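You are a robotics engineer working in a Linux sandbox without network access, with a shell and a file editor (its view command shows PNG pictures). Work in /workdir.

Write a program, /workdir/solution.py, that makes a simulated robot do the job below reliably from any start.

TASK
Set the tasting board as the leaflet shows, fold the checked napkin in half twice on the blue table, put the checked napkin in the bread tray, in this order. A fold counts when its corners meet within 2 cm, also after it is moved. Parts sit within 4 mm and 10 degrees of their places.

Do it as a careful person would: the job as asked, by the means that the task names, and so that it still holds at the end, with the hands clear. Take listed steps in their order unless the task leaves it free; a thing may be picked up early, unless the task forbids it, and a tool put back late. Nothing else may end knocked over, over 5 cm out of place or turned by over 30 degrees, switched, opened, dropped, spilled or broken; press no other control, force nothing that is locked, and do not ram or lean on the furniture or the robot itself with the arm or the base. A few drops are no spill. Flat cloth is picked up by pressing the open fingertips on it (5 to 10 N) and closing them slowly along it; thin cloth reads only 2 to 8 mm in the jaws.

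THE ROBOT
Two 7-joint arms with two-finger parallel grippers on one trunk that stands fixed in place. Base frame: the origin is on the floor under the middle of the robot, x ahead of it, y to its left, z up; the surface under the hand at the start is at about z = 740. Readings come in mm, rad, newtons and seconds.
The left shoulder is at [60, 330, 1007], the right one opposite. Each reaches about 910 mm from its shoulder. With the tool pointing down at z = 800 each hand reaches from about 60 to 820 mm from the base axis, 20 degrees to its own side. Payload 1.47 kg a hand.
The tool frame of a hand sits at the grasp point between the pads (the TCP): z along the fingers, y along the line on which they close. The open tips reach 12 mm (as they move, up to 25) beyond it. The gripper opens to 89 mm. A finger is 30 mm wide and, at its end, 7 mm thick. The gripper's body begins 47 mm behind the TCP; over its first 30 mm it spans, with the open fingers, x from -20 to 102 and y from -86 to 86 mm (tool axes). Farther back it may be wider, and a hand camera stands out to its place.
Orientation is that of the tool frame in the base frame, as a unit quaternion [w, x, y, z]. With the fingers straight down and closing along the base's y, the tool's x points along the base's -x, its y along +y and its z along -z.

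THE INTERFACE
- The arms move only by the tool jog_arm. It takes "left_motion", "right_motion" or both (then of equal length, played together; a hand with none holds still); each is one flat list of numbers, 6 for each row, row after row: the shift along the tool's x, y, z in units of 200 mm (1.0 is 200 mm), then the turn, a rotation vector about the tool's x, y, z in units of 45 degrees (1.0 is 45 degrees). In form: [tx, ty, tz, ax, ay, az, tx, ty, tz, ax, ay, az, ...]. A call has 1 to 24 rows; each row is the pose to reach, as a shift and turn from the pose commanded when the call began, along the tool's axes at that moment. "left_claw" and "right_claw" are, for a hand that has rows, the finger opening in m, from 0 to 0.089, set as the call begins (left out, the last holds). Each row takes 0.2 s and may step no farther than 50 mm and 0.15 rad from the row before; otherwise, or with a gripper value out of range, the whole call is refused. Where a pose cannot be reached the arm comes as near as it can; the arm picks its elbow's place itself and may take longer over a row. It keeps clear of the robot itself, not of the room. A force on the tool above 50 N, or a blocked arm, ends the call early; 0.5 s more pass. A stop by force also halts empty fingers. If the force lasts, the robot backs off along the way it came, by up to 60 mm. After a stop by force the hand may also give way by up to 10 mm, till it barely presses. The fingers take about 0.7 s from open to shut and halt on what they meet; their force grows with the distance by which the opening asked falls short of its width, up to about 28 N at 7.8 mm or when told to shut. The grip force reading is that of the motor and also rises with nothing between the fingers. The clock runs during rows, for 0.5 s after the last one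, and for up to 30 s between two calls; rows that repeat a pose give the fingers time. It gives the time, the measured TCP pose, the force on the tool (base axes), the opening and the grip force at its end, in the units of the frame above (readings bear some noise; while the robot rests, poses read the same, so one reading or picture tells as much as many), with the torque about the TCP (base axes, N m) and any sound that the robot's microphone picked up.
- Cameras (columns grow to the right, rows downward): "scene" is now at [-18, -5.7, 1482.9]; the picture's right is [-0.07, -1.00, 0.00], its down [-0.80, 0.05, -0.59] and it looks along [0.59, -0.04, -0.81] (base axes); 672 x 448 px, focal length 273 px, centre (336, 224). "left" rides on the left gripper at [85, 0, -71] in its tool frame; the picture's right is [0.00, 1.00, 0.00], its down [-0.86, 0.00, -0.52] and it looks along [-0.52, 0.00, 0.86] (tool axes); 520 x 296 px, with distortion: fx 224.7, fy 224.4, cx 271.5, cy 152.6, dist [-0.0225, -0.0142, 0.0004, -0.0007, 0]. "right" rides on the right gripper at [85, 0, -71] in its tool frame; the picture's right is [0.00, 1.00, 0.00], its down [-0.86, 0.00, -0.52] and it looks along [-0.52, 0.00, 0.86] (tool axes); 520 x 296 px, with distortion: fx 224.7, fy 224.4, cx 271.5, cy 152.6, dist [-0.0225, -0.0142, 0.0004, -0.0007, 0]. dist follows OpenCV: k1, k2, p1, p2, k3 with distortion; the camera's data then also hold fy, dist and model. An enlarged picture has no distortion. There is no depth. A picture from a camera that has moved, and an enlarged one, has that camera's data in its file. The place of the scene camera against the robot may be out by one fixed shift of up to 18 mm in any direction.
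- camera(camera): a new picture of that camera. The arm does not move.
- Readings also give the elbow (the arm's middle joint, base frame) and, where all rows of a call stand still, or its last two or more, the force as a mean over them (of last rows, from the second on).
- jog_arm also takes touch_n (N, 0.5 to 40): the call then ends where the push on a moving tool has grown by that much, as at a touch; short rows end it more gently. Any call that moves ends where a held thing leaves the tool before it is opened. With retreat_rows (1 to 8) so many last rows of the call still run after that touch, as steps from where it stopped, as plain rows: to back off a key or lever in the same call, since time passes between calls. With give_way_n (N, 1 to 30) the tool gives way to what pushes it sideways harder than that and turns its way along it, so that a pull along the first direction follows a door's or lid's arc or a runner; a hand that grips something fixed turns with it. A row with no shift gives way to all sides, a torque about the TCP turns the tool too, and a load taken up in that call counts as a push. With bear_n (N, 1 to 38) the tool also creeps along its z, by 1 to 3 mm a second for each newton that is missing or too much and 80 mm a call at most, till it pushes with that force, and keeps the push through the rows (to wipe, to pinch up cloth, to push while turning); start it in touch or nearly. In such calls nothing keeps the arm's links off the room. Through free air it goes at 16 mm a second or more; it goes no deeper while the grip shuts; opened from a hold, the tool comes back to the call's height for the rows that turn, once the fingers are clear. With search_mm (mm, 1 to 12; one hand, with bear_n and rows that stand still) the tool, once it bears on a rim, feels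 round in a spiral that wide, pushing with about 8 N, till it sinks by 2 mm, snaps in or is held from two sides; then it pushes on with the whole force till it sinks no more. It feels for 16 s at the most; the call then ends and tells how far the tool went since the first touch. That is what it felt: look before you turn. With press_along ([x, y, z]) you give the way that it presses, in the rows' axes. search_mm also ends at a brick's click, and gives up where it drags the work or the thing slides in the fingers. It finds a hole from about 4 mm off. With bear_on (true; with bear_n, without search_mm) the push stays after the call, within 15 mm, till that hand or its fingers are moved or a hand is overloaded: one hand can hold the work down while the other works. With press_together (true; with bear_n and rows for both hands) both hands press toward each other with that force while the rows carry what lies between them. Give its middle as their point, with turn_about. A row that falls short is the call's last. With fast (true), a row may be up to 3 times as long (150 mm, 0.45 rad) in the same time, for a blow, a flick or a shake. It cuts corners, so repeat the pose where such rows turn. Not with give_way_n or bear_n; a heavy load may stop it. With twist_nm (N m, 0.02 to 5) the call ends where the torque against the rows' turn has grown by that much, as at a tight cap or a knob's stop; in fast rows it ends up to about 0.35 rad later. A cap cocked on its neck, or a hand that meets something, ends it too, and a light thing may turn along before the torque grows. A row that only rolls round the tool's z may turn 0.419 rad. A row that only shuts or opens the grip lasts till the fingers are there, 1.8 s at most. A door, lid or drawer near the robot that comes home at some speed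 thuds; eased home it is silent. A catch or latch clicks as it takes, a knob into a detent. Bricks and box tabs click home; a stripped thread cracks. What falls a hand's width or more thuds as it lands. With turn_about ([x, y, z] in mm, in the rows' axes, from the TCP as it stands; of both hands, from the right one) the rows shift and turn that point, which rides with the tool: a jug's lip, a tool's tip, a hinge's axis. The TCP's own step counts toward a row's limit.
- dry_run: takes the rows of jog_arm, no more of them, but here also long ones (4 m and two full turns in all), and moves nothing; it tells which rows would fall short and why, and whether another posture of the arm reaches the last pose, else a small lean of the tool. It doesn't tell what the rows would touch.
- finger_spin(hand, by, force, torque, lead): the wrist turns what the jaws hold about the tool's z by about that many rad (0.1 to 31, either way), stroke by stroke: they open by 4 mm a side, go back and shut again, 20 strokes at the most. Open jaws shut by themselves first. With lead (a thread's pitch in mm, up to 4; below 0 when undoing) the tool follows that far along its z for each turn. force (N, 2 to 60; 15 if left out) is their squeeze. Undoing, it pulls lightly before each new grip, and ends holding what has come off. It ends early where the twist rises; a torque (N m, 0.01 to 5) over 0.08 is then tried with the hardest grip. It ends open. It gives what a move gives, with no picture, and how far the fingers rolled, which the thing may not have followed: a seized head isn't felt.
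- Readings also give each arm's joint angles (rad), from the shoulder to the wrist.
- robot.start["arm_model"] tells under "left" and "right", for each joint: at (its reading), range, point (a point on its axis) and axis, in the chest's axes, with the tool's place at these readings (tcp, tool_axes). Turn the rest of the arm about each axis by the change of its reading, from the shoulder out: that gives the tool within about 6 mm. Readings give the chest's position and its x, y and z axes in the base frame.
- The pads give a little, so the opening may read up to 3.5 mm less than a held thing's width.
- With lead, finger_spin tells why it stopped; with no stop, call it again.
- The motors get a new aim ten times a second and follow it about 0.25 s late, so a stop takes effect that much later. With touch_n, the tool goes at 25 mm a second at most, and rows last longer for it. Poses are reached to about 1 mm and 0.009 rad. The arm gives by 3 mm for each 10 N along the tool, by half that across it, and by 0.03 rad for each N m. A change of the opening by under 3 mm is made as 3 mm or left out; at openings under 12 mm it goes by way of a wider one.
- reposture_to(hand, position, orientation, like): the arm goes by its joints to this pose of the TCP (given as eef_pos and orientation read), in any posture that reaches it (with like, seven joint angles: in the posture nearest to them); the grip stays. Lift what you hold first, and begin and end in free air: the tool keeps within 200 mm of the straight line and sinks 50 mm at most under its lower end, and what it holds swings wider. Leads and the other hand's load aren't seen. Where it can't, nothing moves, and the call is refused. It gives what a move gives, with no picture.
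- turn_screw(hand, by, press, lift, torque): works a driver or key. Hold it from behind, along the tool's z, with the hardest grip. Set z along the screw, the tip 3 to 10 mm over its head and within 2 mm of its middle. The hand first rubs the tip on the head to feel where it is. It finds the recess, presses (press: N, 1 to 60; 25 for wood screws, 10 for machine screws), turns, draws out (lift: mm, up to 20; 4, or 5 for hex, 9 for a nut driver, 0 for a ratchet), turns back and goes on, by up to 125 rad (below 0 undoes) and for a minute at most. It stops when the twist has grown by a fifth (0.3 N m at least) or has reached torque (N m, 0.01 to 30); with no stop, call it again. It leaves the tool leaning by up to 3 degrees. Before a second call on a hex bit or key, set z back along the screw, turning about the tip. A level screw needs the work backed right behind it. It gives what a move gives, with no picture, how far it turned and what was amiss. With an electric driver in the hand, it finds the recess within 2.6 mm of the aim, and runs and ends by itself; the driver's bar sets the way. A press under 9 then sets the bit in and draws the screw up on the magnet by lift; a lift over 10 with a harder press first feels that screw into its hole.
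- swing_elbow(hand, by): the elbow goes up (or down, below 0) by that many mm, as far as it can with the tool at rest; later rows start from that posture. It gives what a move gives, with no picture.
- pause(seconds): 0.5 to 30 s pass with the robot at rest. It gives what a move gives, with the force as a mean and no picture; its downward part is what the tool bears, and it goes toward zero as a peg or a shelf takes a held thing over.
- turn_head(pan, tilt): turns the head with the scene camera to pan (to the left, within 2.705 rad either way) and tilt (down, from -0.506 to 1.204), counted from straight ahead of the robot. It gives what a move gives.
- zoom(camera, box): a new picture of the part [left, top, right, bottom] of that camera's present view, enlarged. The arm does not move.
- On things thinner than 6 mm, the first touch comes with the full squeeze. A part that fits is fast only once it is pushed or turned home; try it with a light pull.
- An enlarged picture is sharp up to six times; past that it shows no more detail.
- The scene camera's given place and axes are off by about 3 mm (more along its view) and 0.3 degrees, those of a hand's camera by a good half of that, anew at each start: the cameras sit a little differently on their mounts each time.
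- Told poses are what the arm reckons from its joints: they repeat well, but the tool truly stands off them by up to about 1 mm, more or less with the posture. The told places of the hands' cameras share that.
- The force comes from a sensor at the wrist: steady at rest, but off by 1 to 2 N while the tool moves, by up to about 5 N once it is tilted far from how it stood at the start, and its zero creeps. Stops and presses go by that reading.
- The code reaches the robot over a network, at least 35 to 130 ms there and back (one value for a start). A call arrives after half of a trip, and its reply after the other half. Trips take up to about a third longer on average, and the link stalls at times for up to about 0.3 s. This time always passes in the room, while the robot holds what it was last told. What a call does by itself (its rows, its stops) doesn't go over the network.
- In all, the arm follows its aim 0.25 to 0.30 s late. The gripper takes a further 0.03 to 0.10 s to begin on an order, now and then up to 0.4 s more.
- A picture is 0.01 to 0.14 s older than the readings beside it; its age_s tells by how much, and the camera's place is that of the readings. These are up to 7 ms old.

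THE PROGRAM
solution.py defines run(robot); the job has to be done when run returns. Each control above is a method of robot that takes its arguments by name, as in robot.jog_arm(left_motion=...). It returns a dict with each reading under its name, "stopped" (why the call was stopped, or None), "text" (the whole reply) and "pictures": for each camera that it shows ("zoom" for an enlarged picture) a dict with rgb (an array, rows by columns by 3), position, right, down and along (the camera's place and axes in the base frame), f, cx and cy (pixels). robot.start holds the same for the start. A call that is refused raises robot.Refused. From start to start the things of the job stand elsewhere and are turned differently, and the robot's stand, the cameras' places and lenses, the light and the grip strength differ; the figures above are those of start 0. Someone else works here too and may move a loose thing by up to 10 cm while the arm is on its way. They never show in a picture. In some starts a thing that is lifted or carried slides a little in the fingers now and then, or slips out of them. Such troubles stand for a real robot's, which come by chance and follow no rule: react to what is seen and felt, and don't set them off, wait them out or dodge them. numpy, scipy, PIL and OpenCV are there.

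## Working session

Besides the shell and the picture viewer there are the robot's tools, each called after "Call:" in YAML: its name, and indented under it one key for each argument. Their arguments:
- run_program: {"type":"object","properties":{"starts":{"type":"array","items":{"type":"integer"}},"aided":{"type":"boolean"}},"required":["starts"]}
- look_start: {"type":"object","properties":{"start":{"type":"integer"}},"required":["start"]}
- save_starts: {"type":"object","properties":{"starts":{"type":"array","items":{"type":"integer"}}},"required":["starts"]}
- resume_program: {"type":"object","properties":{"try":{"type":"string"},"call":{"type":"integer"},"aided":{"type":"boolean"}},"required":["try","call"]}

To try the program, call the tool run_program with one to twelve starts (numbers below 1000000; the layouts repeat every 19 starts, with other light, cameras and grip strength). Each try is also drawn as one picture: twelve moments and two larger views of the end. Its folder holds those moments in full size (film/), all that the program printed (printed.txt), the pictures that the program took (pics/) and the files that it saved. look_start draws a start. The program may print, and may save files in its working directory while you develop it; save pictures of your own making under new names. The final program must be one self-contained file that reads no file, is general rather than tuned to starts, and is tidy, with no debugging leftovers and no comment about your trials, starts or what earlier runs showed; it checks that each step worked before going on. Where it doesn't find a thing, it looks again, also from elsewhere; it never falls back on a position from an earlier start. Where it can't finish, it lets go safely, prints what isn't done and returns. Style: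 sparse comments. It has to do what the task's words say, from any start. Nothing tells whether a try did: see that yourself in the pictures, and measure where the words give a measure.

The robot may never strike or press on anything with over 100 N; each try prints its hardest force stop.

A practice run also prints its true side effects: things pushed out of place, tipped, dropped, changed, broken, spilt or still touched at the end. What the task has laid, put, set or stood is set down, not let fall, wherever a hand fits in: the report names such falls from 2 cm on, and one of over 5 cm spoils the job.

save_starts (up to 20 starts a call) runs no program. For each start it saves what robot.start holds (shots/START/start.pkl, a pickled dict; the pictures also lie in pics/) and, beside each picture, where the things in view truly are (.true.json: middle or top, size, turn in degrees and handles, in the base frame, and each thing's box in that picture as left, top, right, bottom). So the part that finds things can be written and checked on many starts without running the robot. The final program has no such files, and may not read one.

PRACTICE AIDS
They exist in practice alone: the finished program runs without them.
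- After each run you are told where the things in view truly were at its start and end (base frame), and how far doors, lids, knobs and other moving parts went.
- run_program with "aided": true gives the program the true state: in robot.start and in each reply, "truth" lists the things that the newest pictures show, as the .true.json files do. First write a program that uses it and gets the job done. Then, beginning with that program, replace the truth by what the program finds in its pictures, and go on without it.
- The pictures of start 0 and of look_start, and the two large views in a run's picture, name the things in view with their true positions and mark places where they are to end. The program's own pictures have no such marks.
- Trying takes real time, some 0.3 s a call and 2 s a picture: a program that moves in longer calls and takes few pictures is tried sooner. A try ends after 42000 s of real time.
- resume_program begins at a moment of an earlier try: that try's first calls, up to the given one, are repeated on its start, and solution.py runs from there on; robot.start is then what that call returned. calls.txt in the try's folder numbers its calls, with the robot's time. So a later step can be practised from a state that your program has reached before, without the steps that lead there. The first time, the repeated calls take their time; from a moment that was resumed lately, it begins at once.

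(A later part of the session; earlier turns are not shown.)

```bash
cd /workdir && cat src/core.py src/cloth.py src/main.py
```

```text
"""Set the tasting board, fold the napkin in half twice and put it in the bread tray.

Lengths are in mm and angles in rad, in the base frame.
"""
import contextlib
import itertools
import math

import cv2
import numpy as np
from scipy import ndimage, sparse
from scipy.sparse.csgraph import dijkstra
from scipy.spatial import KDTree
from scipy.spatial.transform import Rotation

PI = math.pi
X, Y, UP = np.eye(3)
HANDS = L, R = "left", "right"
TABLE = 740.0
OPEN = 89.0  # the widest opening
SHUT = 24.6  # how far the shut fingertips stand beyond the TCP
SHOULDERS = {"left": np.array([60.0, 330.0, 1007.0]), "right": np.array([60.0, -330.0, 1007.0])}
ELBOW_OUT = [-0.25, -0.55, -0.6, 2.48, -0.33, 1.15]


class Failed(Exception):
    """A step that could not be done."""


# ---------------------------------------------------------------- geometry

def unit(v):
    v = np.array(v, float)
    return v / np.linalg.norm(v)


def heading(angle):
    return np.array([math.cos(angle), math.sin(angle), 0.0])


def bearing(v):
    return math.atan2(v[1], v[0])


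def at_height(p, z):
    return np.array([p[0], p[1], z], float)


def apart(p, q):
    return np.linalg.norm(np.asarray(p)[..., :2] - np.asarray(q)[..., :2], axis=-1)


def wrap(angle, near=0.0, period=2 * PI):
    return near + (angle - near + period / 2) % period - period / 2


def pose(p, yaw, lean=(0.0, 0.0)):
    """Tool pose: place, turn about the vertical and the way in which the fingertips swing.

    At yaw 0 the jaws close along y and the hand's camera is on the robot's side.
    """
    return np.array([p[0], p[1], p[2], yaw, lean[0], lean[1]], float)


def shifted(P, offset):
    return P + np.r_[offset, np.zeros(6 - len(offset))]


def axes(P):
    tilt = Rotation.from_rotvec([P[5], -P[4], 0.0])
    return (tilt * Rotation.from_rotvec([0.0, 0.0, P[3]])).as_matrix() @ np.diag([-1.0, 1.0, -1.0])


def tip_reach(opening):
    """How far the fingertips stand beyond the TCP."""
    return float(np.interp(opening, [0, 10, 20, 30, 40, 50, 60, 70, 89],
                           [SHUT, 25.2, 25.3, 25.0, 24.3, 23.2, 21.4, 19.0, 12.5]))


def middle_yaw(p):
    """The yaw in the middle of the right wrist's range at p."""
    return PI + 0.2 + bearing(p[:3] - SHOULDERS["right"])


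def wrist_yaw(yaw, p):
    return wrap(yaw, middle_yaw(p))


def within_reach(hand, p, yaw, below=0.0, lean=np.zeros(3)):
    """The pose with the point `below` the TCP at p, leaning farther outward as the reach demands."""
    out = unit(at_height(p - SHOULDERS[hand], 0))
    for more in span(0, 0.4, 0.005):
        P, outward = pose(p, yaw, lean + more * out), lean @ out + more
        down = axes(P)[:, 2]
        wrist = p - (below + 247) * down - 76 * (out * math.cos(outward) + UP * math.sin(outward))
        if np.linalg.norm(wrist - SHOULDERS[hand]) < 632:
            break
    return shifted(P, -below * down)


def fingertips_at(p, yaw, opening, lean=(0.0, 0.0)):
    """The pose that puts the lowest edge of the fingertips at p."""
    P = pose(p, yaw, lean)
    tool = axes(P)
    corner = -13 * np.sign(tool[2, 0]) if abs(tool[2, 0]) > 0.03 else 0.0
    return shifted(P, -tool @ [corner, 0, tip_reach(opening)])


# ---------------------------------------------------------------- pictures

class View:
    """A picture with its camera's place, corrected by `shift`."""

    def __init__(self, picture, shift=0.0, camera=None):
        self.camera = camera
        self.rgb = np.asarray(picture["rgb"], np.float32)
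        self.eye = np.array(picture["position"], float) + shift
        self.axes = np.array([picture[k] for k in ("right", "down", "along")], float)
        self.focus = np.array([picture["f"], picture.get("fy") or picture["f"]], float)
        self.centre = np.array([picture["cx"], picture["cy"]], float)
        self.dist = picture.get("dist")

    def project(self, points):
        d = (np.asarray(points, float) - self.eye) @ self.axes.T
        x, y = np.moveaxis(d[..., :2] / np.maximum(d[..., 2:], 1e-3), -1, 0)
        if self.dist is not None:
            k1, k2, p1, p2, k3 = self.dist
            r2 = np.minimum(x * x + y * y, 2.5)
            k = 1 + r2 * (k1 + r2 * (k2 + r2 * k3))
            x, y = (x * k + 2 * p1 * x * y + p2 * (r2 + 2 * x * x),
                    y * k + p1 * (r2 + 2 * y * y) + 2 * p2 * x * y)
        return np.stack([x, y], -1) * self.focus + self.centre

    def at_height(self, p, z):
        """The point at height z that is seen in the same direction as p."""
        return self.eye + (p - self.eye) * (z - self.eye[2]) / (p[..., 2:] - self.eye[2])

    def sees(self, points, margin=1.0):
        uv = self.project(points)
        return np.all((uv >= margin) & (uv <= np.array(self.rgb.shape[1::-1]) - margin), -1)

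    def sample(self, points, image=None):
        """What the picture shows at a two-dimensional array of points; zero outside it."""
        uv = np.clip(self.project(points) - 0.5, -9, 9999).astype(np.float32)
        return cv2.remap(self.rgb if image is None else image, uv[..., 0], uv[..., 1], cv2.INTER_LINEAR)


def grid(origin, u, us, v, vs):
    """Points origin + u * us[i] + v * vs[j], indexed [i, j]."""
    return origin + np.asarray(us)[:, None, None] * u + np.asarray(vs)[None, :, None] * v


def span(low, high, step=1.0):
    return np.arange(low, high + step / 2, step)


def peak(values):
    """Fractional index of the largest value."""
    i = int(np.argmax(values))
    if 0 < i < len(values) - 1:
        a, b, c = values[i - 1:i + 2]
        if a - 2 * b + c < 0:
            return i + 0.5 * (a - c) / (a - 2 * b + c)
    return float(i)


def robust_solve(A, b, scale):
    """Least squares that discounts rows which are off by more than `scale`."""
    w = np.ones(len(b))
    for s in scale * np.array([8, 4, 2, 1, 1, 1]):
        x = np.linalg.lstsq(A * w[:, None], b * w, rcond=None)[0]
        w = 1 / (1 + ((A @ x - b) / s) ** 2)
    return x, np.abs(A @ x - b) < scale


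def channels(rgb):
    return np.moveaxis(rgb + 3, -1, 0)


def fingertip_shift(view, pictures):
    """Error of a hand camera's told place, from the outline of the open pads; all in tool axes."""
    half, tip = OPEN / 2, tip_reach(OPEN)
    marks = []
    for s in (-1, 1):
        marks += [([x, s * half, tip], -s * Y, X) for x in span(-10, 10, 2)]
        marks += [([-15, s * half, tip - z], -X, UP) for z in span(6, 26, 2)]
        marks += [([14.1, s * (half + y), tip - 0.9], unit(X + UP), Y) for y in span(2.5, 5.5, 0.5)]
    points, outward, along = (np.array(m) for m in zip(*marks))
    normals = np.array([unit(n) for n in np.cross(along, points - view.eye)])
    slant, steps = -(normals * outward).sum(1), span(-14, 14, 0.1)
    colours = np.log([view.sample(points[:, None] + steps[:, None] * outward[:, None], rgb) + 8 for rgb in pictures])
    edge = np.sqrt(np.linalg.norm(ndimage.gaussian_filter1d(colours, 4, axis=2, order=1), axis=3)).mean(0)
    shifts = np.array(list(itertools.product(span(-8, 8, 0.5), span(-6, 6, 0.5), span(-11, 11, 0.5))))
    places = np.clip(np.round(10 * (shifts @ normals.T / slant + 14)), 0, len(steps) - 1).astype(int)
    best = places[np.argmax(np.minimum(edge, 0.2)[np.arange(len(marks)), places].sum(1))]
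    found = np.array([peak(e * (np.abs(steps - steps[i]) < 1.2)) for e, i in zip(edge, best)]) / 10 - 14
    shift, good = robust_solve(normals, found * slant, 0.25)
    return shift, good.mean()


def colour_gain(rgb):
    """Channel gains that take out a camera's colour cast, with the blue table as the reference."""
    smooth = cv2.GaussianBlur(np.asarray(rgb, np.float32), (0, 0), 1.5)
    blueness = np.log((smooth[..., 2] + 20) / (smooth[..., 0] + 20))
    table = np.median(smooth[blueness > np.percentile(blueness, 97) - 0.12], 0)
    return np.array([40, 52, 72], np.float32) / np.maximum(table, 5)


# ---------------------------------------------------------------- the robot

class Arms:
    """Moves the hands by poses in the base frame and takes calibrated pictures."""

    def __init__(self, robot):
        self.robot = robot
        self.last = robot.start
        self.yaw = {h: PI + s * self.last[h + "_joint angles"][6] for h, s in zip(HANDS, (1, -1))}
        self.lens = {c: self.last["pictures"][c] for c in HANDS + ("scene",)}
        self.gain = {c: colour_gain(p["rgb"]) for c, p in self.lens.items()}
        self.shift = {c: np.zeros(3) for c in self.lens}
        self.asked = {h: self.width(h) for h in HANDS}
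        self.mount, self.open_jaws, self.sightings = {}, {}, []
        for h in HANDS:
            view, tool = View(self.lens[h]), self.tool(h)
            self.mount[h] = ((view.eye - self.tcp(h)) @ tool, view.axes @ tool)
            self.open_jaws[h] = [view.rgb]

    def tcp(self, hand):
        return np.array(self.last[hand + "_eef_pos"], float)

    def tool(self, hand):
        w, x, y, z = self.last[hand + "_orientation"]
        return Rotation.from_quat([x, y, z, w]).as_matrix()

    def width(self, hand):
        return self.last[hand + "_width"]

    def holds(self, hand):
        return self.width(hand) > self.asked[hand] + (3 if self.asked[hand] else 1)

    def force(self, hand):
        return np.array(self.last[hand + "_wrist_force"], float)

    def torque(self, hand):
        return np.array(self.last[hand + "_ft_torque"], float) * 1000

    def pose(self, hand):
        tool = self.tool(hand)
        down = tool[:, 2]
        lean = down[:2] * math.acos(np.clip(-down[2], -1, 1)) / max(math.hypot(*down[:2]), 1e-9)
        upright = Rotation.from_rotvec([-lean[1], lean[0], 0]).apply(-tool[:, 0])
        self.yaw[hand] = wrap(bearing(upright), self.yaw[hand])
        return pose(self.tcp(hand), self.yaw[hand], lean)

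    def rows(self, hand, path):
        tcp, tool = self.tcp(hand), self.tool(hand)
        rows = [np.r_[(P[:3] - tcp) @ tool / 200, Rotation.from_matrix(tool.T @ axes(P)).as_rotvec() / (PI / 4)]
                for P in path]
        return [float(v) for v in np.ravel(rows)]

    def play(self, paths, claws=None, retries=2, **options):
        """Runs equally long paths, a pose for each row. Returns why they were stopped, or None."""
        call = dict(options)
        for h, path in paths.items():
            call[h + "_motion"] = self.rows(h, path[:24])
            if claws and h in claws:
                call[h + "_claw"], self.asked[h] = claws[h] / 1000, claws[h]
        self.last = self.robot.jog_arm(**call)
        off = np.array([[(np.linalg.norm(self.tcp(h) - P[:3]), 50 * np.linalg.norm(self.tool(h) - axes(P)))
                         for P in path[:24]] for h, path in paths.items()]).max(0)
        reached = off[-1].max() < 12
        done = len(off) if reached else np.argmin(off.sum(1))
        for h, path in paths.items():
            self.yaw[h] = path[min(done, len(off) - 1)][3]
        if self.last["stopped"]:
            if not options:
                raise Failed(f"an arm was stopped: {self.last['stopped']}")
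            return self.last["stopped"]
        if not (reached or options or retries):
            raise Failed("an arm does not reach its goal")
        rest = {h: path[24 if options else done:] for h, path in paths.items()}
        return self.play(rest, claws, retries - (not reached), **options) if all(rest.values()) else None

    def follow(self, routes, claws=None, step=40.0, rest=0, **options):
        """Takes the hands together through their waypoints, then waits for `rest` rows."""
        now = {h: self.pose(h) for h in routes}
        paths = {h: [] for h in routes}
        for goals in zip(*routes.values()):
            change = {h: g - now[h] for h, g in zip(routes, goals)}
            count = max(math.ceil(max(np.linalg.norm(c[:3]) / step, (abs(c[3]) + np.linalg.norm(c[4:])) / 0.13, 1))
                        for c in change.values())
            for h, c in change.items():
                paths[h] += [now[h] + c * i / count for i in range(1, count + 1)]
                now[h] = now[h] + c
        return self.play({h: p + p[-1:] * rest for h, p in paths.items()}, claws, **options)

    def move(self, goals, claws=None, **options):
        return self.follow({h: [g] for h, g in goals.items()}, claws, **options)

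    def shift_by(self, hands, offset, claws=None, **options):
        return self.move({h: shifted(self.pose(h), offset) for h in hands}, claws, **options)

    def grip(self, claws, rest=3):
        self.shift_by(claws, [0, 0, 0], claws, rest=rest)

    def touch_down(self, goals):
        """Lowers the hands, one after the other, till the fingertips touch."""
        self.move({h: shifted(P, 11 * UP) for h, P in goals.items()})
        for h, P in goals.items():
            if not self.move({h: shifted(P, -10 * UP)}, touch_n=2.5):
                raise Failed("no surface under the fingertips")

    def park(self, hands=HANDS, yaws=None):
        """Takes the hands up and to the sides, out of the scene camera's way."""
        routes = {}
        for h in hands:
            now = self.pose(h)
            aside = pose([260, 600 if h == L else -600, 960], (yaws or {}).get(h, PI))
            routes[h] = [pose(at_height(now, max(now[2], 900)), now[3]), aside]
        with contextlib.suppress(Failed):
            self.follow(routes)
        for h, (_, aside) in routes.items():
            if abs(self.last[h + "_joint angles"][0] - ELBOW_OUT[0]) > 0.3 or apart(self.tcp(h), aside) > 12:
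                roll = (aside[3] - PI) * (1 if h == L else -1) - 0.64
                with contextlib.suppress(self.robot.Refused):
                    self.last = self.robot.reposture_to(
                        hand=h, position=aside[:3].tolist(), like=ELBOW_OUT + [float(roll)],
                        orientation=np.roll(Rotation.from_matrix(axes(aside)).as_quat(), 1).tolist())
            if apart(self.tcp(h), aside) > 12:
                raise Failed(f"the {h} arm does not get out of the way")
            self.yaw[h] = aside[3]

    def look(self, camera, around=None, radius=0.0, tiles=1):
        """A picture; if `around` is given, enlarged to what lies within `radius` of those points."""
        guess = View(self.lens[camera], self.shift[camera])
        if camera in HANDS:
            place, turn = self.mount[camera]
            guess.eye = self.tcp(camera) + self.tool(camera) @ (place + self.shift[camera])
            guess.axes = turn @ self.tool(camera).T
        if around is None:
            picture = self.robot.camera(camera=camera)["pictures"][camera]
        else:
            square = np.reshape(around, (-1, 1, 3)) + radius * np.array([X + Y, X - Y, Y - X, -X - Y])
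            size = np.array(guess.rgb.shape[1::-1])
            uv = np.clip(guess.project(square).reshape(-1, 2), 0, size)
            share = np.clip((np.ptp(uv, axis=0) / size).max(), 1 / 6, 1) / tiles
            grain = math.gcd(*size) if tiles > 1 else size[0]
            tile = np.round(size * math.ceil(share * grain) / grain)
            first = np.clip((uv.min(0) + uv.max(0) - tile * tiles) // 2, 0, size - tile * tiles)
            boxes = [[np.r_[first + tile * [i, j], first + tile * [i + 1, j + 1]].astype(int).tolist()
                      for i in range(tiles)] for j in range(tiles)]
            parts = [[self.robot.zoom(camera=camera, box=b)["pictures"]["zoom"] for b in row] for row in boxes]
            picture = dict(parts[0][0], rgb=np.vstack([np.hstack([p["rgb"] for p in row]) for row in parts]))
        shift = self.tool(camera) @ self.shift[camera] if camera in HANDS else self.shift[camera]
        view = View(picture, shift, camera)
        view.rgb *= self.gain[camera]
        return view

    def find(self, finder, hand, y, view=None):
        """What `finder` makes of the scene camera's picture or, failing that, of the hand's from high up at y."""
        with contextlib.suppress(Failed):
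            return finder(view or self.look("scene"))
        self.move({hand: pose([500, y + 150, 1130], 1.5 * PI)}, {hand: OPEN}, rest=2)
        try:
            return finder(self.look(hand))
        finally:
            self.park([hand])

    def calibrate_hand(self, hand):
        """Ties a hand's camera to its fingertips, by this and all earlier pictures of the wide open jaws."""
        self.open_jaws[hand].append(self.look(hand).rgb)
        view = View(self.lens[hand])
        view.eye, view.axes = self.mount[hand]
        shift, share = fingertip_shift(view, self.open_jaws[hand])
        if share > 0.4:
            self.shift[hand] = shift

    def calibrate_scene(self, view, seen, true):
        """Corrects the scene camera's place by all the points that a hand's camera has measured too."""
        if view.camera != "scene":
            return
        self.sightings += [(np.eye(3) - np.outer(*[unit(s - view.eye)] * 2), t) for s, t in zip(seen, true)]
        A = np.vstack([across for across, _ in self.sightings] + [0.03 * np.eye(3)])
        b = np.concatenate([across @ (p - view.eye) for across, p in self.sightings] + [np.zeros(3)])
        self.shift["scene"] = view.eye + robust_solve(A, b, 1.5)[0] - self.lens["scene"]["position"]


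# ---------------------------------------------------------------- seeing the napkin

NAPKIN, CHECK = 360.0, 15.0
CLOTH = TABLE + 1


def largest(mask):
    labels, count = ndimage.label(mask)
    return labels == 1 + np.argmax(np.bincount(labels.ravel())[1:]) if count else mask


class Cloth:
    """The napkin's outline and checks as a picture shows them around a point."""

    def __init__(self, view, near, radius, step=1.0):
        self.view, self.origin, self.radius, self.step = view, np.array(near, float), radius, step
        steps = span(-radius, radius, step)
        points = grid(self.origin, X, steps, Y, steps)
        r, g, b = channels(cv2.GaussianBlur(view.sample(points), (0, 0), 0.8))
        red = ndimage.binary_opening((r > 2 * g) & (g < 1.4 * b) & (r > 25), np.ones((int(4 / step),) * 2))
        near_red = ndimage.distance_transform_edt(~red) * step < 25 if red.any() else red
        mask = near_red & (r > 0.88 * b) & ((g < 1.33 * b) | (r > 2 * g)) & ((r > 1.3 * g) | (r > 60))
        mask = ndimage.binary_opening(mask & view.sees(points), np.ones((int(3 / step),) * 2))
        self.mask = ndimage.binary_fill_holes(largest(ndimage.binary_closing(mask, np.ones((3, 3)))))
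        self.points = points[self.mask]
        self.area = len(self.points) * step ** 2

    def frame(self, turn=0.0):
        """Middle, turn (the one nearest to `turn`) and size of the rectangle round the outline."""
        angle = wrap(math.radians(cv2.minAreaRect(self.points[:, :2].astype(np.float32))[2]), turn, PI / 2)
        ahead, left = heading(angle), heading(angle + PI / 2)
        uv = (self.points - self.origin) @ np.array([ahead, left]).T
        middle = (uv.min(0) + uv.max(0)) / 2
        return self.origin + middle[0] * ahead + middle[1] * left, angle, np.ptp(uv, axis=0)

    def corner(self, outward):
        if not self.area:
            raise Failed("the napkin is not where it was")
        return self.points[np.argmax(self.points @ outward)] + 0.5 * self.step * unit(outward)

    def covers(self, points):
        index = ((points - self.origin)[..., :2] + self.radius) / self.step
        return ndimage.map_coordinates(self.mask.astype(np.float32), np.moveaxis(index, -1, 0), order=1) > 0.5

    def edge(self, p, outward, reach=25.0):
        """Where the outline crosses the line through p, within `reach` of it."""
        steps = span(-reach, reach, self.step / 2)
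        inside = self.covers(p + steps[:, None] * outward)
        if not inside.any() or inside[-1]:
            raise Failed("the napkin's edge is not where it was")
        return p + steps[np.flatnonzero(inside)[-1]] * outward

    def check_line(self, p, along, sign=None):
        """The border between two checks nearest to p, and its sign: +1 where red follows white."""
        steps = span(-2.2 * CHECK, 2.2 * CHECK, 0.5)
        r, g, b = channels(self.view.sample(grid(p, along, steps, np.cross(UP, along), span(-10, 10, 0.5))))
        redness, window = np.log(r / g).mean(1), np.hanning(len(steps))
        wave = np.sum(window * (redness - np.average(redness, weights=window)) * np.exp(-1j * PI * steps / CHECK))
        rising = -np.angle(wave) * CHECK / PI - CHECK / 2
        offsets = {1: wrap(rising, 0, 2 * CHECK), -1: wrap(rising + CHECK, 0, 2 * CHECK)}
        sign = sign or min(offsets, key=lambda s: abs(offsets[s]))
        return p + offsets[sign] * along, sign


def find_napkin(arms, folds, turn=0.0):
    """The napkin, which has to have the size that so many folds give it."""
    def outline(view):
        napkin = Cloth(view, [520, 100, CLOTH + 4 * folds], 600, 2.0)
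        if napkin.area < 8000:
            raise Failed("the napkin is not in sight")
        middle, _, size = napkin.frame()
        radius = np.linalg.norm(size) / 2 + 10
        napkin = Cloth(arms.look(view.camera, middle, radius), middle, radius + 20)
        wanted = NAPKIN / np.array([[1, 1], [1, 2], [2, 2]][folds])
        if np.abs(napkin.frame(turn)[2] - 1.03 * wanted).max() > 25 or napkin.area < 0.8 * wanted.prod():
            raise Failed(f"the napkin does not lie {('open', 'folded once', 'folded twice')[folds]}")
        return napkin

    return arms.find(outline, L, 60)


# ---------------------------------------------------------------- the job

def run(robot):
    arms = Arms(robot)
    to_do = ["set the tasting board", "fold the napkin", "put the napkin in the tray"]
    try:
        arms.park([L])
        set_board(arms)
        to_do.pop(0)
        angle = fold_napkin(arms)
        to_do.pop(0)
        put_in_tray(arms, angle)
    except (Failed, robot.Refused) as problem:
        print(f"Stopped: {problem}. Not done: {', '.join(to_do)}.")
        with contextlib.suppress(Failed, robot.Refused):
            make_safe(arms)
            arms.park()
```

```bash
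cd /workdir && cat dev/t_route.py dev/m_tow3.py dev/m_tow2.py; ls; ls runs 2>/dev/null | tail -20
```

```text
import sys,re,os; sys.path.insert(0,'/workdir/dev')
from off import *
use('core','cloth','sight','board','napkin')
def geo(run):
    ls=[l for l in open(f'/workdir/runs/{run}/log.txt') if 'pinch<pinch_fold' in l and '| l' in l]
    if not ls: return None
    p=eval(re.search(r'\| l (\[.*?\])',ls[-2]).group(1)); return pose(p,1.75*PI),Tray(view(f'/workdir/runs/{run}/pics/000_scene.png','scene'))
def geos():
    G={}
    for d in sorted(glob.glob('/workdir/runs/12[125]_*')):
        run=os.path.basename(d); n=int(run.split('start')[1])
        try: g=geo(run)
        except Failed: g=None
        if g: G[n%19]=g
    return dict(sorted(G.items()))
if __name__=='__main__':
    ims=[]
    for n,(base,tray) in geos().items():
        im=np.full((260,390,3),255,np.uint8); px=lambda p:(int((670-p[1])*.42),int((780-p[0])*.42))
        cv2.polylines(im,[np.array([px(tray.centre+127*(a*tray.way+b*tray.side)) for a,b in((1,1),(1,-1),(-1,-1),(-1,1))])],True,(150,100,0))
        r=tow(base,1.25*PI,tray)
        for P in [base]+r: cv2.line(im,px(P),px(P[:3]+30*heading(P[3]+PI/2)),(0,0,255)); cv2.circle(im,px(P),2,(255,0,0),-1)
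        cv2.putText(im,f"{n} {base[:2].round().astype(int).tolist()} turn {round(math.degrees(min(P[3] for P in r)-base[3]))} {round(math.degrees(r[-1][3]-base[3]))}",(5,15),0,.5,(0,0,0)); ims.append(im)
    show(ims,4)


def offs(robot,tag,a=None):
    t=truth(robot,'checked napkin'); C=np.array(t['own_corners'],float)[[1,2,0,3]]
    a=bearing(C.mean(0)-np.array(t['centre']))-PI/4
    d=heading(a); c=np.cross(d,UP); I=lambda v:np.round(v).astype(int).tolist(); D=C[:3]-C[3]
    print(tag,f"{I(D@d)}{I(D@c)}".replace(' ',''),'=',round(max(np.linalg.norm(p-q) for p in C for q in C)),end=' '); return np.array(t['centre'])
def run(robot):
    robot=Logged(Resumed(robot)); arms=Arms(robot); arms.asked[L]=0; arms.yaw[L]=1.75*PI
    t=truth(robot,'bread tray') or dict(top=[541,522],yaw=-97); tray=Tray.__new__(Tray); tray.centre=at_height(t.get('top') or t['centre'],770)
    tray.way=heading(wrap(math.radians(t['yaw']),PI/2,PI/2)); tray.side=np.cross(UP,tray.way)
    def snap(tag): arms.look('scene',offs(robot,tag),150)
    base=shifted(arms.pose(L),-12*UP); snap('P')
    route=tow(base,base[3]-PI/2,tray); rim=max(1,int(np.argmax([tray.distance(P[:3])<75 for P in route])))
    cuts=[0,4,rim,rim+5,rim+9,len(route)-2,len(route)]
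    for a,b in zip(cuts,cuts[1:]):
        arms.follow({L:route[a:b]},step=20 if b<=rim else 8); snap(b)
    let_go(arms,[L]); arms.park([L],{L:1.5*PI}); snap('END')


def offs(robot,tag,a):
    C=corners(robot)[[1,2,0,3]]; d=heading(a); c=np.cross(d,UP); I=lambda v:np.round(v).astype(int).tolist(); D=C[:3]-C[3]
    print(tag,f"{I(D@d)}{I(D@c)}".replace(' ',''),'=',round(max(np.linalg.norm(p-q) for p in C for q in C)),end=' ')
def run(robot):
    global BITE,OFF_MIDDLE
    V=eval(open('/tmp/variants').read()); v=V[variant(len(V))]; print(v)
    BITE=v.get('bite',BITE); OFF_MIDDLE=v.get('off',OFF_MIDDLE)
    robot=Logged(Resumed(robot)); arms=Arms(robot)
    t=truth(robot,'bread tray'); arms.shift['scene']=at_height(np.array(t.get('top') or t['centre'])-Tray(arms.look('scene')).centre,0)
    arms.move({L:pose([400,250,900],1.5*PI)},{L:89},rest=2); arms.calibrate_hand(L); arms.park([L],{L:1.5*PI})
    tray=Tray(arms.look('scene')); middle,angle,size=find_napkin(arms,2,PI/4).frame(PI/4); offs(robot,'FOLD',angle)
    spot = middle - heading(angle) * size[0] / 2 + heading(angle - PI / 2) * OFF_MIDDLE
    for n in range(v.get('pinches',1)):
        if n: arms.move({L:shifted(base,8*UP-10*inward)}); let_go(arms,[L])
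        base, inward = pinch_fold(arms, L, spot, heading(angle), angle + 1.5 * PI); print(arms.width(L),end=' ')
        if 2.7<arms.width(L)<6: break
    A=lambda: angle+arms.pose(L)[3]-base[3]
    offs(robot,'P',A()); print()
    route = tow(base, bearing(inward) + PI, tray)
    rim = max(1, int(np.argmax([tray.distance(P[:3]) < 75 for P in route])))
    if 'lift' in v:
        for P in route[rim:]:
            if tray.distance(P[:3])<0: P[2]=base[2]+np.interp(apart(P,route[-1]),*v['lift'])
    arms.follow({L: route[:rim]}, step=20); print(arms.width(L),end=' '); offs(robot,'RIM',A())
    arms.follow({L: route[rim - 1:]}, step=v.get('step',8)); arms.look(L); offs(robot,'IN',A())
    let_go(arms,[L]); arms.look(L); arms.park([L],{L:1.5*PI}); offs(robot,'TRAY',find_napkin(arms,2).frame(-PI/2)[1])
__pycache__
dev
mk.sh
mkc.sh
mkf.sh
pics
runs
shots
solution.py
src
src_bak12
src_bak13
start0
122_start126
122_start127
122_start128
122_start134
124_start125
125_start134
125_start137
125_start138
125_start139
125_start140
125_start141
125_start142
125_start143
125_start144
125_start145
125_start146
125_start147
126_start144
127_start147
128_start147
```

```bash
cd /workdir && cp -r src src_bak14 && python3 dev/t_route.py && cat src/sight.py
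```

```text
# ---------------------------------------------------------------- seeing the board and its parts

BOARD_SIZE, BOARD_TOP, SEAT = (296.0, 108.0), 762.0, 749.0
PLACES = (-108.0, -36.0, 36.0, 108.0)
RIM_RADIUS, RIM_HEIGHT = 24.8, 86.3
CARD_WIDTH, CARD_HEIGHT, RACK_SEAT = 44.0, 50.0, 745.0
WIDE = 78.0
CARDS = {"white": (0, 0.3, 0.7), "yellow": (0.3, 1, -0.8), "red": (1, -1, 0), "green": (-0.75, 1, -0.25)}


def is_table(rgb):
    r, g, b = channels(rgb)
    return (b > 1.3 * r) & (b > 1.15 * g)


def is_wood(rgb):
    r, g, b = channels(rgb)
    return (r > 1.3 * b) & (g > 1.08 * b) & (r < 2.2 * g)


def blobs(mask, least):
    labels = ndimage.label(mask)[0]
    return [labels == i for i in 1 + np.flatnonzero(np.bincount(labels.ravel())[1:] > least)]


def hull(mask):
    filled = np.zeros(mask.shape, np.uint8)
    if mask.any():
        cv2.fillConvexPoly(filled, cv2.convexHull(cv2.findNonZero(mask.astype(np.uint8))), 1)
    return filled > 0


def table_top(rgb):
    """The table with all that stands on it, in a picture from above."""
    blue = ndimage.binary_opening(is_table(rgb), iterations=2)
    return hull(np.any([np.zeros_like(blue)] + blobs(blue, blue.sum() / 20), 0))


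def has_colour(rgb, colour):
    r, g, b = channels(rgb)
    if colour == "white":
        return (r < 1.14 * g) & (b > 0.79 * g) & (b < 1.12 * g) & (g > 72)
    if colour == "yellow":
        return (b < 0.47 * g) & (r > g) & (r < 1.42 * g) & (g > 50)
    if colour == "red":
        return (r > 1.8 * g) & (r > 50)
    return (g > 1.1 * r) & (g > 1.2 * b)


def fit_edges(view, centre, angle, marks, reaches, play=0.5):
    """Shifts and turns a model till its marks lie on edges; also returns the normals of those that do.

    A mark is a point, its outward normal and the mix of log colours that rises across it.
    """
    points, normals, mixes = (np.array(m, float) for m in zip(*marks))
    for reach in reaches:
        turn = Rotation.from_rotvec(angle * UP)
        p, n, steps = turn.apply(points), turn.apply(normals), span(-reach, reach, 0.2)
        colours = np.log(view.sample(centre + p[:, None] + steps[:, None] * n[:, None]) + 6)
        rise = ndimage.gaussian_filter1d((colours * mixes[:, None]).sum(2), 3, axis=1, order=1)
        clear = (rise.max(1) > 0.015) & view.sees(centre + p, 4)
        if clear.sum() < 12:
            return centre, angle, n[:0]
        found = np.array([peak(r) for r in rise]) * 0.2 - reach
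        change, good = robust_solve(np.c_[n[:, :2], np.cross(p, n)[:, 2]][clear], found[clear], play)
        centre, angle = centre + [*change[:2], 0], angle + change[2]
    return centre, angle, n[clear][good]


def outline_marks(view, centre, angle, size):
    """Marks on the silhouette of a wooden block that stands on the table, its top's middle at `centre`."""
    marks = []
    for n, t, depth, length in ((X, Y, *size), (-X, Y, *size), (Y, X, *size[::-1]), (-Y, X, *size[::-1])):
        facing = (view.eye - centre) @ heading(angle + bearing(n)) > depth / 2
        edge = n * depth / 2 + facing * (TABLE - centre[2]) * UP
        marks += [(edge + s * t, n, [-0.5, 0, 0.5]) for s in span(24 - length / 2, length / 2 - 24, 6)]
    return marks


def find_block(view, size, top, name, least=0.55):
    """Middle and turn of the wooden block of that size on the blue table."""
    points = grid((top + TABLE) / 2 * UP, X, span(100, 1000, 4), Y, span(-850, 850, 4))
    rgb = view.sample(points)
    wood = (is_wood(rgb) & table_top(rgb)).astype(np.float32)
    table = is_table(rgb).astype(np.float32)
    offsets = grid(np.zeros(3), X, span(-220, 220, 4), Y, span(-220, 220, 4))
    best = (0.0, None, None)
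    for angle in span(0, PI, PI / 45):
        out = np.max([np.abs(offsets @ heading(angle + a)) - s / 2 for a, s in zip((0, PI / 2), size)], 0)
        inside, band = (m.astype(np.float32) / m.sum() for m in (out < 0, (out > 6) & (out < 26)))
        score = cv2.filter2D(wood, -1, inside - band) + 0.3 * cv2.filter2D(table, -1, band)
        if score.max() > best[0]:
            best = (score.max(), at_height(points.reshape(-1, 3)[score.argmax()], top), angle)
    if best[0] < least:
        raise Failed(f"the {name} is not in sight")
    return best[1:]


class Board:
    """The tasting board: `along` runs from the first place to the last, `front` to the slots."""

    def __init__(self, centre, angle):
        self.centre, self.angle = centre, angle
        self.along, self.front = heading(angle), heading(angle - PI / 2)
        self.wells = [centre + u * self.along - 16 * self.front for u in PLACES]
        self.slots = [centre + u * self.along + 40 * self.front for u in PLACES]

    def distance(self, p):
        """How far p is outside the board's outline."""
        return np.max([abs((p - self.centre) @ a) - s / 2 for a, s in zip((self.along, self.front), BOARD_SIZE)], 0)

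    def fitted(self, view, radius=0, play=0.5):
        """The board set on its outline, wells and slots, from guesses within `radius` of this one.

        Also returns its support: the geometric mean of the numbers of marks that fix it along and across.
        """
        dark = [1 / 3] * 3
        marks = outline_marks(view, self.centre, self.angle, BOARD_SIZE)
        for place in PLACES:
            marks += [([place, 16, 0] + 23.5 * heading(a), heading(a), dark) for a in span(0, 6.1, PI / 14)]
            marks += [([place + u, s * 2.25 - 40, 0], s * Y, dark) for u in span(-20, 20, 2.5) for s in (-1, 1)]
            marks += [([place + s * 23, v - 40, 0], s * X, dark) for v in span(-1.2, 1.2, 0.3) for s in (-1, 1)]
        steps, fits = span(-radius, radius, 10), []
        for guess in grid(self.centre, self.along, steps, self.front, steps).reshape(-1, 3):
            centre, angle, normals = fit_edges(view, guess, self.angle, marks, (9, 4, 2 + play), play)
            fits.append((Board(centre, angle), abs(np.linalg.det((normals.T @ normals)[:2, :2])) ** 0.5))
        return max(fits, key=lambda fit: fit[1])


def goldness(rgb):
    return np.log((rgb[..., 1] + 6) / (rgb[..., 2] + 6))


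def find_rims(view, centre, radius):
    """Clearness and middle of the level gold rims at the height of `centre`, the clearest first."""
    steps = span(-radius - 30, radius + 30)
    points = grid(centre, X, steps, Y, steps)
    gold = cv2.GaussianBlur(goldness(view.sample(points)), (0, 0), 0.6)
    score = np.zeros_like(gold)
    for a in span(0, 6.2, PI / 20):
        inner, on, outer = (np.roll(gold, -np.round((RIM_RADIUS + d) * heading(a)[:2]).astype(int), (0, 1))
                            for d in (-3.5, 0, 3.5))
        score += np.clip(on - np.maximum(inner, outer), -0.05, 0.1) / 4
    score = cv2.GaussianBlur(score, (0, 0), 0.5)[30:-30, 30:-30]
    points, rims = points[30:-30, 30:-30], []
    while score.max() > 0.25:
        rims.append((score.max(), points.reshape(-1, 3)[score.argmax()]))
        score[np.linalg.norm(points - rims[-1][1], axis=2) < 35] = 0
    return rims


def fit_rim(view, centre, reach, tolerance):
    """The middle of the rim near `centre`, or None. Its size tells if it is at another height."""
    height = centre[2]
    normals = np.array([heading(a) for a in span(0, 6.2, PI / 36)])
    for reach in (reach, 3.0, 2.0):
        steps = span(-reach - 3, reach + 3, 0.2)
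        gold = goldness(view.sample(centre + (RIM_RADIUS + steps)[:, None] * normals[:, None]))
        ridge = -ndimage.gaussian_filter1d(gold, 5, axis=1, order=2)[:, 15:-15]
        clear = (ridge.max(1) > 0.001) & view.sees(centre + (RIM_RADIUS + reach) * normals, 4)
        if clear.sum() < 20:
            return None
        found = np.array([peak(r) for r in ridge]) * 0.2 - reach
        change, good = robust_solve(np.c_[normals[:, :2], np.ones(len(found))][clear], found[clear], 0.5)
        centre = view.eye + (centre + [*change[:2], 0] - view.eye) * RIM_RADIUS / (RIM_RADIUS + change[2])
    if abs(centre[2] - height) < tolerance:
        centre = view.at_height(centre, height)
    return centre if good.sum() >= 24 else None


def standing_card(view, patch):
    """The middle and direction of the top edge of an upright card that covers these points of the table."""
    top = RACK_SEAT + CARD_HEIGHT
    middle = view.at_height(patch.mean(0), top - 17)
    upright = view.at_height(middle + 17 * UP, patch[0, 2]) - view.at_height(middle - 17 * UP, patch[0, 2])
    spread = 12 * np.cov(patch[:, :2].T) - np.outer(upright[:2], upright[:2])
    return at_height(middle, top), bearing(np.linalg.eigh(spread)[1][:, 1])


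def stands_out(view, top, angle, colour):
    """Whether a narrow stripe of the card's colour, which sheen may have paled, runs through `top`."""
    rgb = np.median(view.sample(grid(top, heading(angle), span(-12, 12), heading(angle + PI / 2), [0, -8, 8])), 0)
    level, shades = np.log(rgb + 6) @ CARDS[colour], np.array([rgb[0], 2 * rgb[0] - rgb[0].min()])
    return level[0] > level[1:].max() + 0.2 and has_colour(shades, colour).any()


def fit_card(view, top, angle, colour):
    """The middle and direction of a standing card's top edge, seen edge-on from above; or None."""
    def level(along, across):
        points = grid(top, heading(away), along, heading(away + PI / 2), across)
        return np.log(view.sample(points) + 6) @ CARDS[colour]

    away, fall = wrap(angle, bearing(top - view.eye), PI), -np.array(CARDS[colour])
    sides = [([u, s * 1.5, 0], s * Y, fall) for s in (-1, 1) for u in span(-16, 14, 2)]
    end = [([CARD_WIDTH / 2, v, 0], X, fall) for v in span(-0.8, 0.8, 0.2)]
    across = ndimage.gaussian_filter1d(level(span(-12, 8), span(-15, 15, 0.5)).mean(0), 2)
    top = top + (peak(across) / 2 - 15) * heading(away + PI / 2)
    top, away, _ = fit_edges(view, top, away, sides, (3,), 1.2)
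    along = level(span(0, 45, 0.5), span(-0.5, 0.5, 0.5)).mean(1)
    top = top + (np.argmax(along < np.median(along[:16]) - 0.25) / 2 - CARD_WIDTH / 2) * heading(away)
    top, away, on_edges = fit_edges(view, top, away, sides + end, (2.5, 2), 1.2)
    return (top, wrap(away, angle, PI)) if len(on_edges) >= 24 and stands_out(view, top, away, colour) else None


def card_face(view, near, colour):
    """The points of the table's level at which a picture shows the card's colour."""
    points = grid(at_height(near, TABLE + 3), X, span(-70, 70), Y, span(-70, 70))
    mask = ndimage.binary_opening(has_colour(view.sample(points), colour), iterations=2)
    patches = [points[m] for m in blobs(ndimage.binary_closing(mask, iterations=2), 300) if m.sum() < 4000]
    return min(patches, key=lambda p: apart(p.mean(0), near)) if patches else None


def fit_flat_card(view, face, colour):
    """The middle of a card that lies flat on the bare table and the way to its top, where the print is; or None."""
    fall = -np.array(CARDS[colour])
    marks = [([s * CARD_HEIGHT / 2, v, 0], s * X, fall) for s in (-1, 1) for v in span(-18, 18, 3)]
    marks += [([u, s * CARD_WIDTH / 2, 0], s * Y, fall) for s in (-1, 1) for u in span(-18, 18, 3)]
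    turn = math.radians(cv2.minAreaRect(face[:, :2].astype(np.float32))[2])
    fits = [fit_edges(view, face.mean(0), turn + a, marks, (7, 3, 2)) for a in (0, PI / 2)]
    middle, angle, on_edges = max(fits, key=lambda fit: len(fit[2]))
    up, side = heading(angle), heading(angle + PI / 2)
    around = [grid(middle, a, span(-24, 24, 3), b, [-42, -32, 32, 42]) for a, b in ((up, side), (side, up))]
    if len(on_edges) < 32 or min(is_table(view.sample(points)).mean() for points in around) < 0.8:
        return None
    face = np.log(view.sample(grid(middle, up, span(-21, 21, 0.5), side, span(-18, 18, 0.5))) + 6)
    ink = np.square(face - np.median(face, (0, 1))).sum((1, 2))
    return middle, angle + (PI if ink[:42].sum() > ink[43:].sum() else 0)


def wide_grips(view, face):
    """Places and yaws at which wide open jaws close on a fallen card and on nothing else, the best first."""
    middle = face.mean(0)
    points = grid(middle, X, span(-70, 70), Y, span(-70, 70))
    bare = is_table(view.sample(points)) | is_table(view.sample(points + 13 * UP)) | ~view.sees(points)
    other = ~bare & (KDTree(face).query(points)[0] > 3)
    other, grips = points[ndimage.binary_opening(other, iterations=2)], []
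    for yaw, offset in itertools.product(np.arange(0, 2 * PI, PI / 36), span(-20, 20, 2)):
        p = middle + offset * heading(yaw)
        gaps = np.abs((other - p) @ np.c_[heading(yaw), heading(yaw + PI / 2)]) - [15, WIDE / 2 + 10]
        room = gaps.max(1).min(initial=3.5)
        if room > 2:
            grips.append((abs(offset) - 2 * room, p, yaw))
    return [grip[1:] for grip in sorted(grips, key=lambda grip: grip[0])]


def stripe_end(view, p, along, mix, play):
    """The end of a level stripe of card thickness that runs back from near p, within `play` to the side."""
    across, us, vs = np.cross(UP, along), span(-16, 10, 0.2), span(-play - 2.6, play + 2.6, 0.2)
    level = np.log(view.sample(grid(p, along, us, across, vs)) + 20) @ mix
    rise = ndimage.gaussian_filter1d(level[10:45].mean(0), 2, order=1)
    side = 13 + peak(rise[5:-21] - rise[21:-5])
    fall = -ndimage.gaussian_filter1d(level[:, round(side) - 3:round(side) + 4].mean(1), 2, order=1)
    if fall.max() < 0.02:
        raise Failed("the card is not beside its slot")
    return p + (us[0] + 0.2 * peak(fall)) * along + (vs[0] + 0.2 * side) * across


def card_to_slot(view, foot, outward, board, k):
    """The shift and turn that take a card, which stands on the wood beside its slot, over that slot.

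    Both are measured at their ends that face the camera; `outward` points that way along the card.
    """
    past_card = [(foot + d * outward - board.centre) @ board.along for d in span(25, 48, 0.5)]
    front = [([u, -BOARD_SIZE[1] / 2, 0], -Y, [-0.5, 0, 0.5]) for u in past_card if abs(u) < 146]
    board = Board(*fit_edges(view, board.centre, board.angle, front, (6, 2))[:2])
    turn = wrap(board.angle - bearing(outward), 0, PI)
    along = heading(bearing(outward) + turn)
    card = stripe_end(view, foot + CARD_WIDTH / 2 * outward, outward, list(CARDS.values())[k], 3)
    slot = stripe_end(view, board.slots[k] + 23 * along, along, [-0.5, -0.5, 0], 0)
    return (slot - 23 * along) - (card - CARD_WIDTH / 2 * outward), turn


def find_board(view, before):
    """The board in a picture from afar; `before` is where it was last seen, or None."""
    centre, angle = find_block(view, BOARD_SIZE, BOARD_TOP, "board", 0.4)
    if before:
        guesses = [Board(centre, wrap(angle, before.angle, PI)), before]
    else:
        guesses = [Board(centre, angle), Board(centre, angle + PI)]
    board, support = max((guess.fitted(view, 10, 1.0) for guess in guesses), key=lambda fit: fit[1])
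    if support < 45:
        raise Failed("the board is not in sight")
    return board


class Survey:
    """The right half of the table: the board, the glasses, the cards and the room between them."""

    def __init__(self, arms, board=None):
        arms.park([R], {R: 1.5 * PI})
        self.middle = middle = np.array([500.0, -360.0, TABLE])
        self.view = view = arms.look("scene", [middle, middle + 100 * UP], 320, tiles=2)
        self.board = arms.find(lambda picture: find_board(picture, board), R, middle[1], view)
        self.points = grid(middle, X, span(-380, 380, 2), Y, span(-380, 380, 2))
        rgb = view.sample(self.points)
        self.bare = 2 * ndimage.distance_transform_edt(ndimage.binary_closing(is_table(rgb), iterations=2))
        self.table = table_top(rgb)
        napkin = Cloth(view, middle, 380, 2.0)
        self.free = ~(ndimage.binary_dilation(napkin.mask, iterations=4) & (napkin.area > 4000))
        paper = self.find_leaflet(rgb)
        self.leaflet = 2 * ndimage.distance_transform_edt(paper)
        self.free &= ~ndimage.binary_dilation(paper, iterations=3)
        self.rack = self.find_rack(rgb)
        self.glasses, self.cards = [], {}
        self.add(view)

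    def through_glasses(self, view):
        sights = [view.at_height(self.points, z) for z in span(SEAT, SEAT + 90, 10)]
        return np.any([apart(points, well) < 31 for points in sights for well in self.board.wells], 0)

    def find_leaflet(self, rgb):
        behind = self.points[..., 0] > self.board.centre[0] - 60
        white = ndimage.binary_opening(has_colour(rgb, "white") & self.table & self.free & behind, iterations=2)
        paper = white & largest(ndimage.binary_closing(white, iterations=5)) & ~self.through_glasses(self.view)
        return hull(ndimage.binary_opening(paper, iterations=2)) & (paper.sum() > 1000)

    def find_rack(self, rgb):
        """Points along the middle of the cards' rack."""
        points = self.view.at_height(self.points, TABLE + 10)
        wood = is_wood(rgb) & self.table & self.free & (self.board.distance(points) > 20)
        wood = ndimage.binary_opening(wood & ~has_colour(rgb, "yellow"), iterations=2)
        points = points[wood & largest(ndimage.binary_dilation(wood, iterations=15))]
        if len(points) < 200:
            raise Failed("the cards' rack is not in sight")
        middle, along = points.mean(0), heading(bearing(np.linalg.eigh(np.cov(points[:, :2].T))[1][:, 1]))
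        return np.array([middle + u * along for u in span(*np.percentile((points - middle) @ along, [2, 98]), 10)])

    def add(self, view):
        """Notes the glasses and cards in a picture that are not known yet."""
        for _, rim in find_rims(view, self.middle + RIM_HEIGHT * UP, 380):
            raised = view.at_height(rim, SEAT + RIM_HEIGHT)
            rim = raised if self.board.distance(raised) < 0 else rim
            if len(self.glasses) < 4 and all(apart(rim, g) > 40 for g in self.glasses):
                self.glasses.append(rim)
        rgb = view.sample(self.points)
        for colour in CARDS.keys() - self.cards.keys():
            mask = has_colour(rgb, colour) & self.free
            if colour == "white":
                mask &= ~self.through_glasses(view)
            mask = ndimage.binary_opening(ndimage.binary_closing(mask, iterations=2), iterations=2)
            patches = [m for m in blobs(mask, 60) if m.sum() < 900 and self.table[m].all()]
            in_rack = [m for m in patches if apart(self.rack, standing_card(view, self.points[m])[0]).min() < 15]
            if patches:
                patch = max(in_rack or patches, key=lambda m: np.sum(rgb[m].max(1) - 80 * (colour == "white")))
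                top, angle = standing_card(view, self.points[patch])
                self.cards[colour] = top, bearing(self.rack[-1] - self.rack[0]) if in_rack else angle

    def loose_glasses(self, filled):
        return [g for g in self.glasses if all(apart(g, self.board.wells[k]) > 35 for k in filled)]

    def search(self, arms, found):
        """Goes over the table with the hand's camera till `found` holds."""
        for x, y in ((350, -560), (350, -400), (350, -240), (620, -240), (620, -400), (620, -560)):
            if found():
                return
            rise(arms)
            arms.move({R: within_reach(R, np.array([x, y, 990.0]), 1.5 * PI)}, {R: OPEN}, rest=2)
            self.add(arms.look(R))
        if not found():
            raise Failed("a glass or card is not in sight")

    def value(self, image, p):
        index = (np.asarray(p) - self.points[0, 0])[..., :2] / 2
        return ndimage.map_coordinates(image, np.moveaxis(np.atleast_2d(index), -1, 0), order=1, mode="nearest")
```

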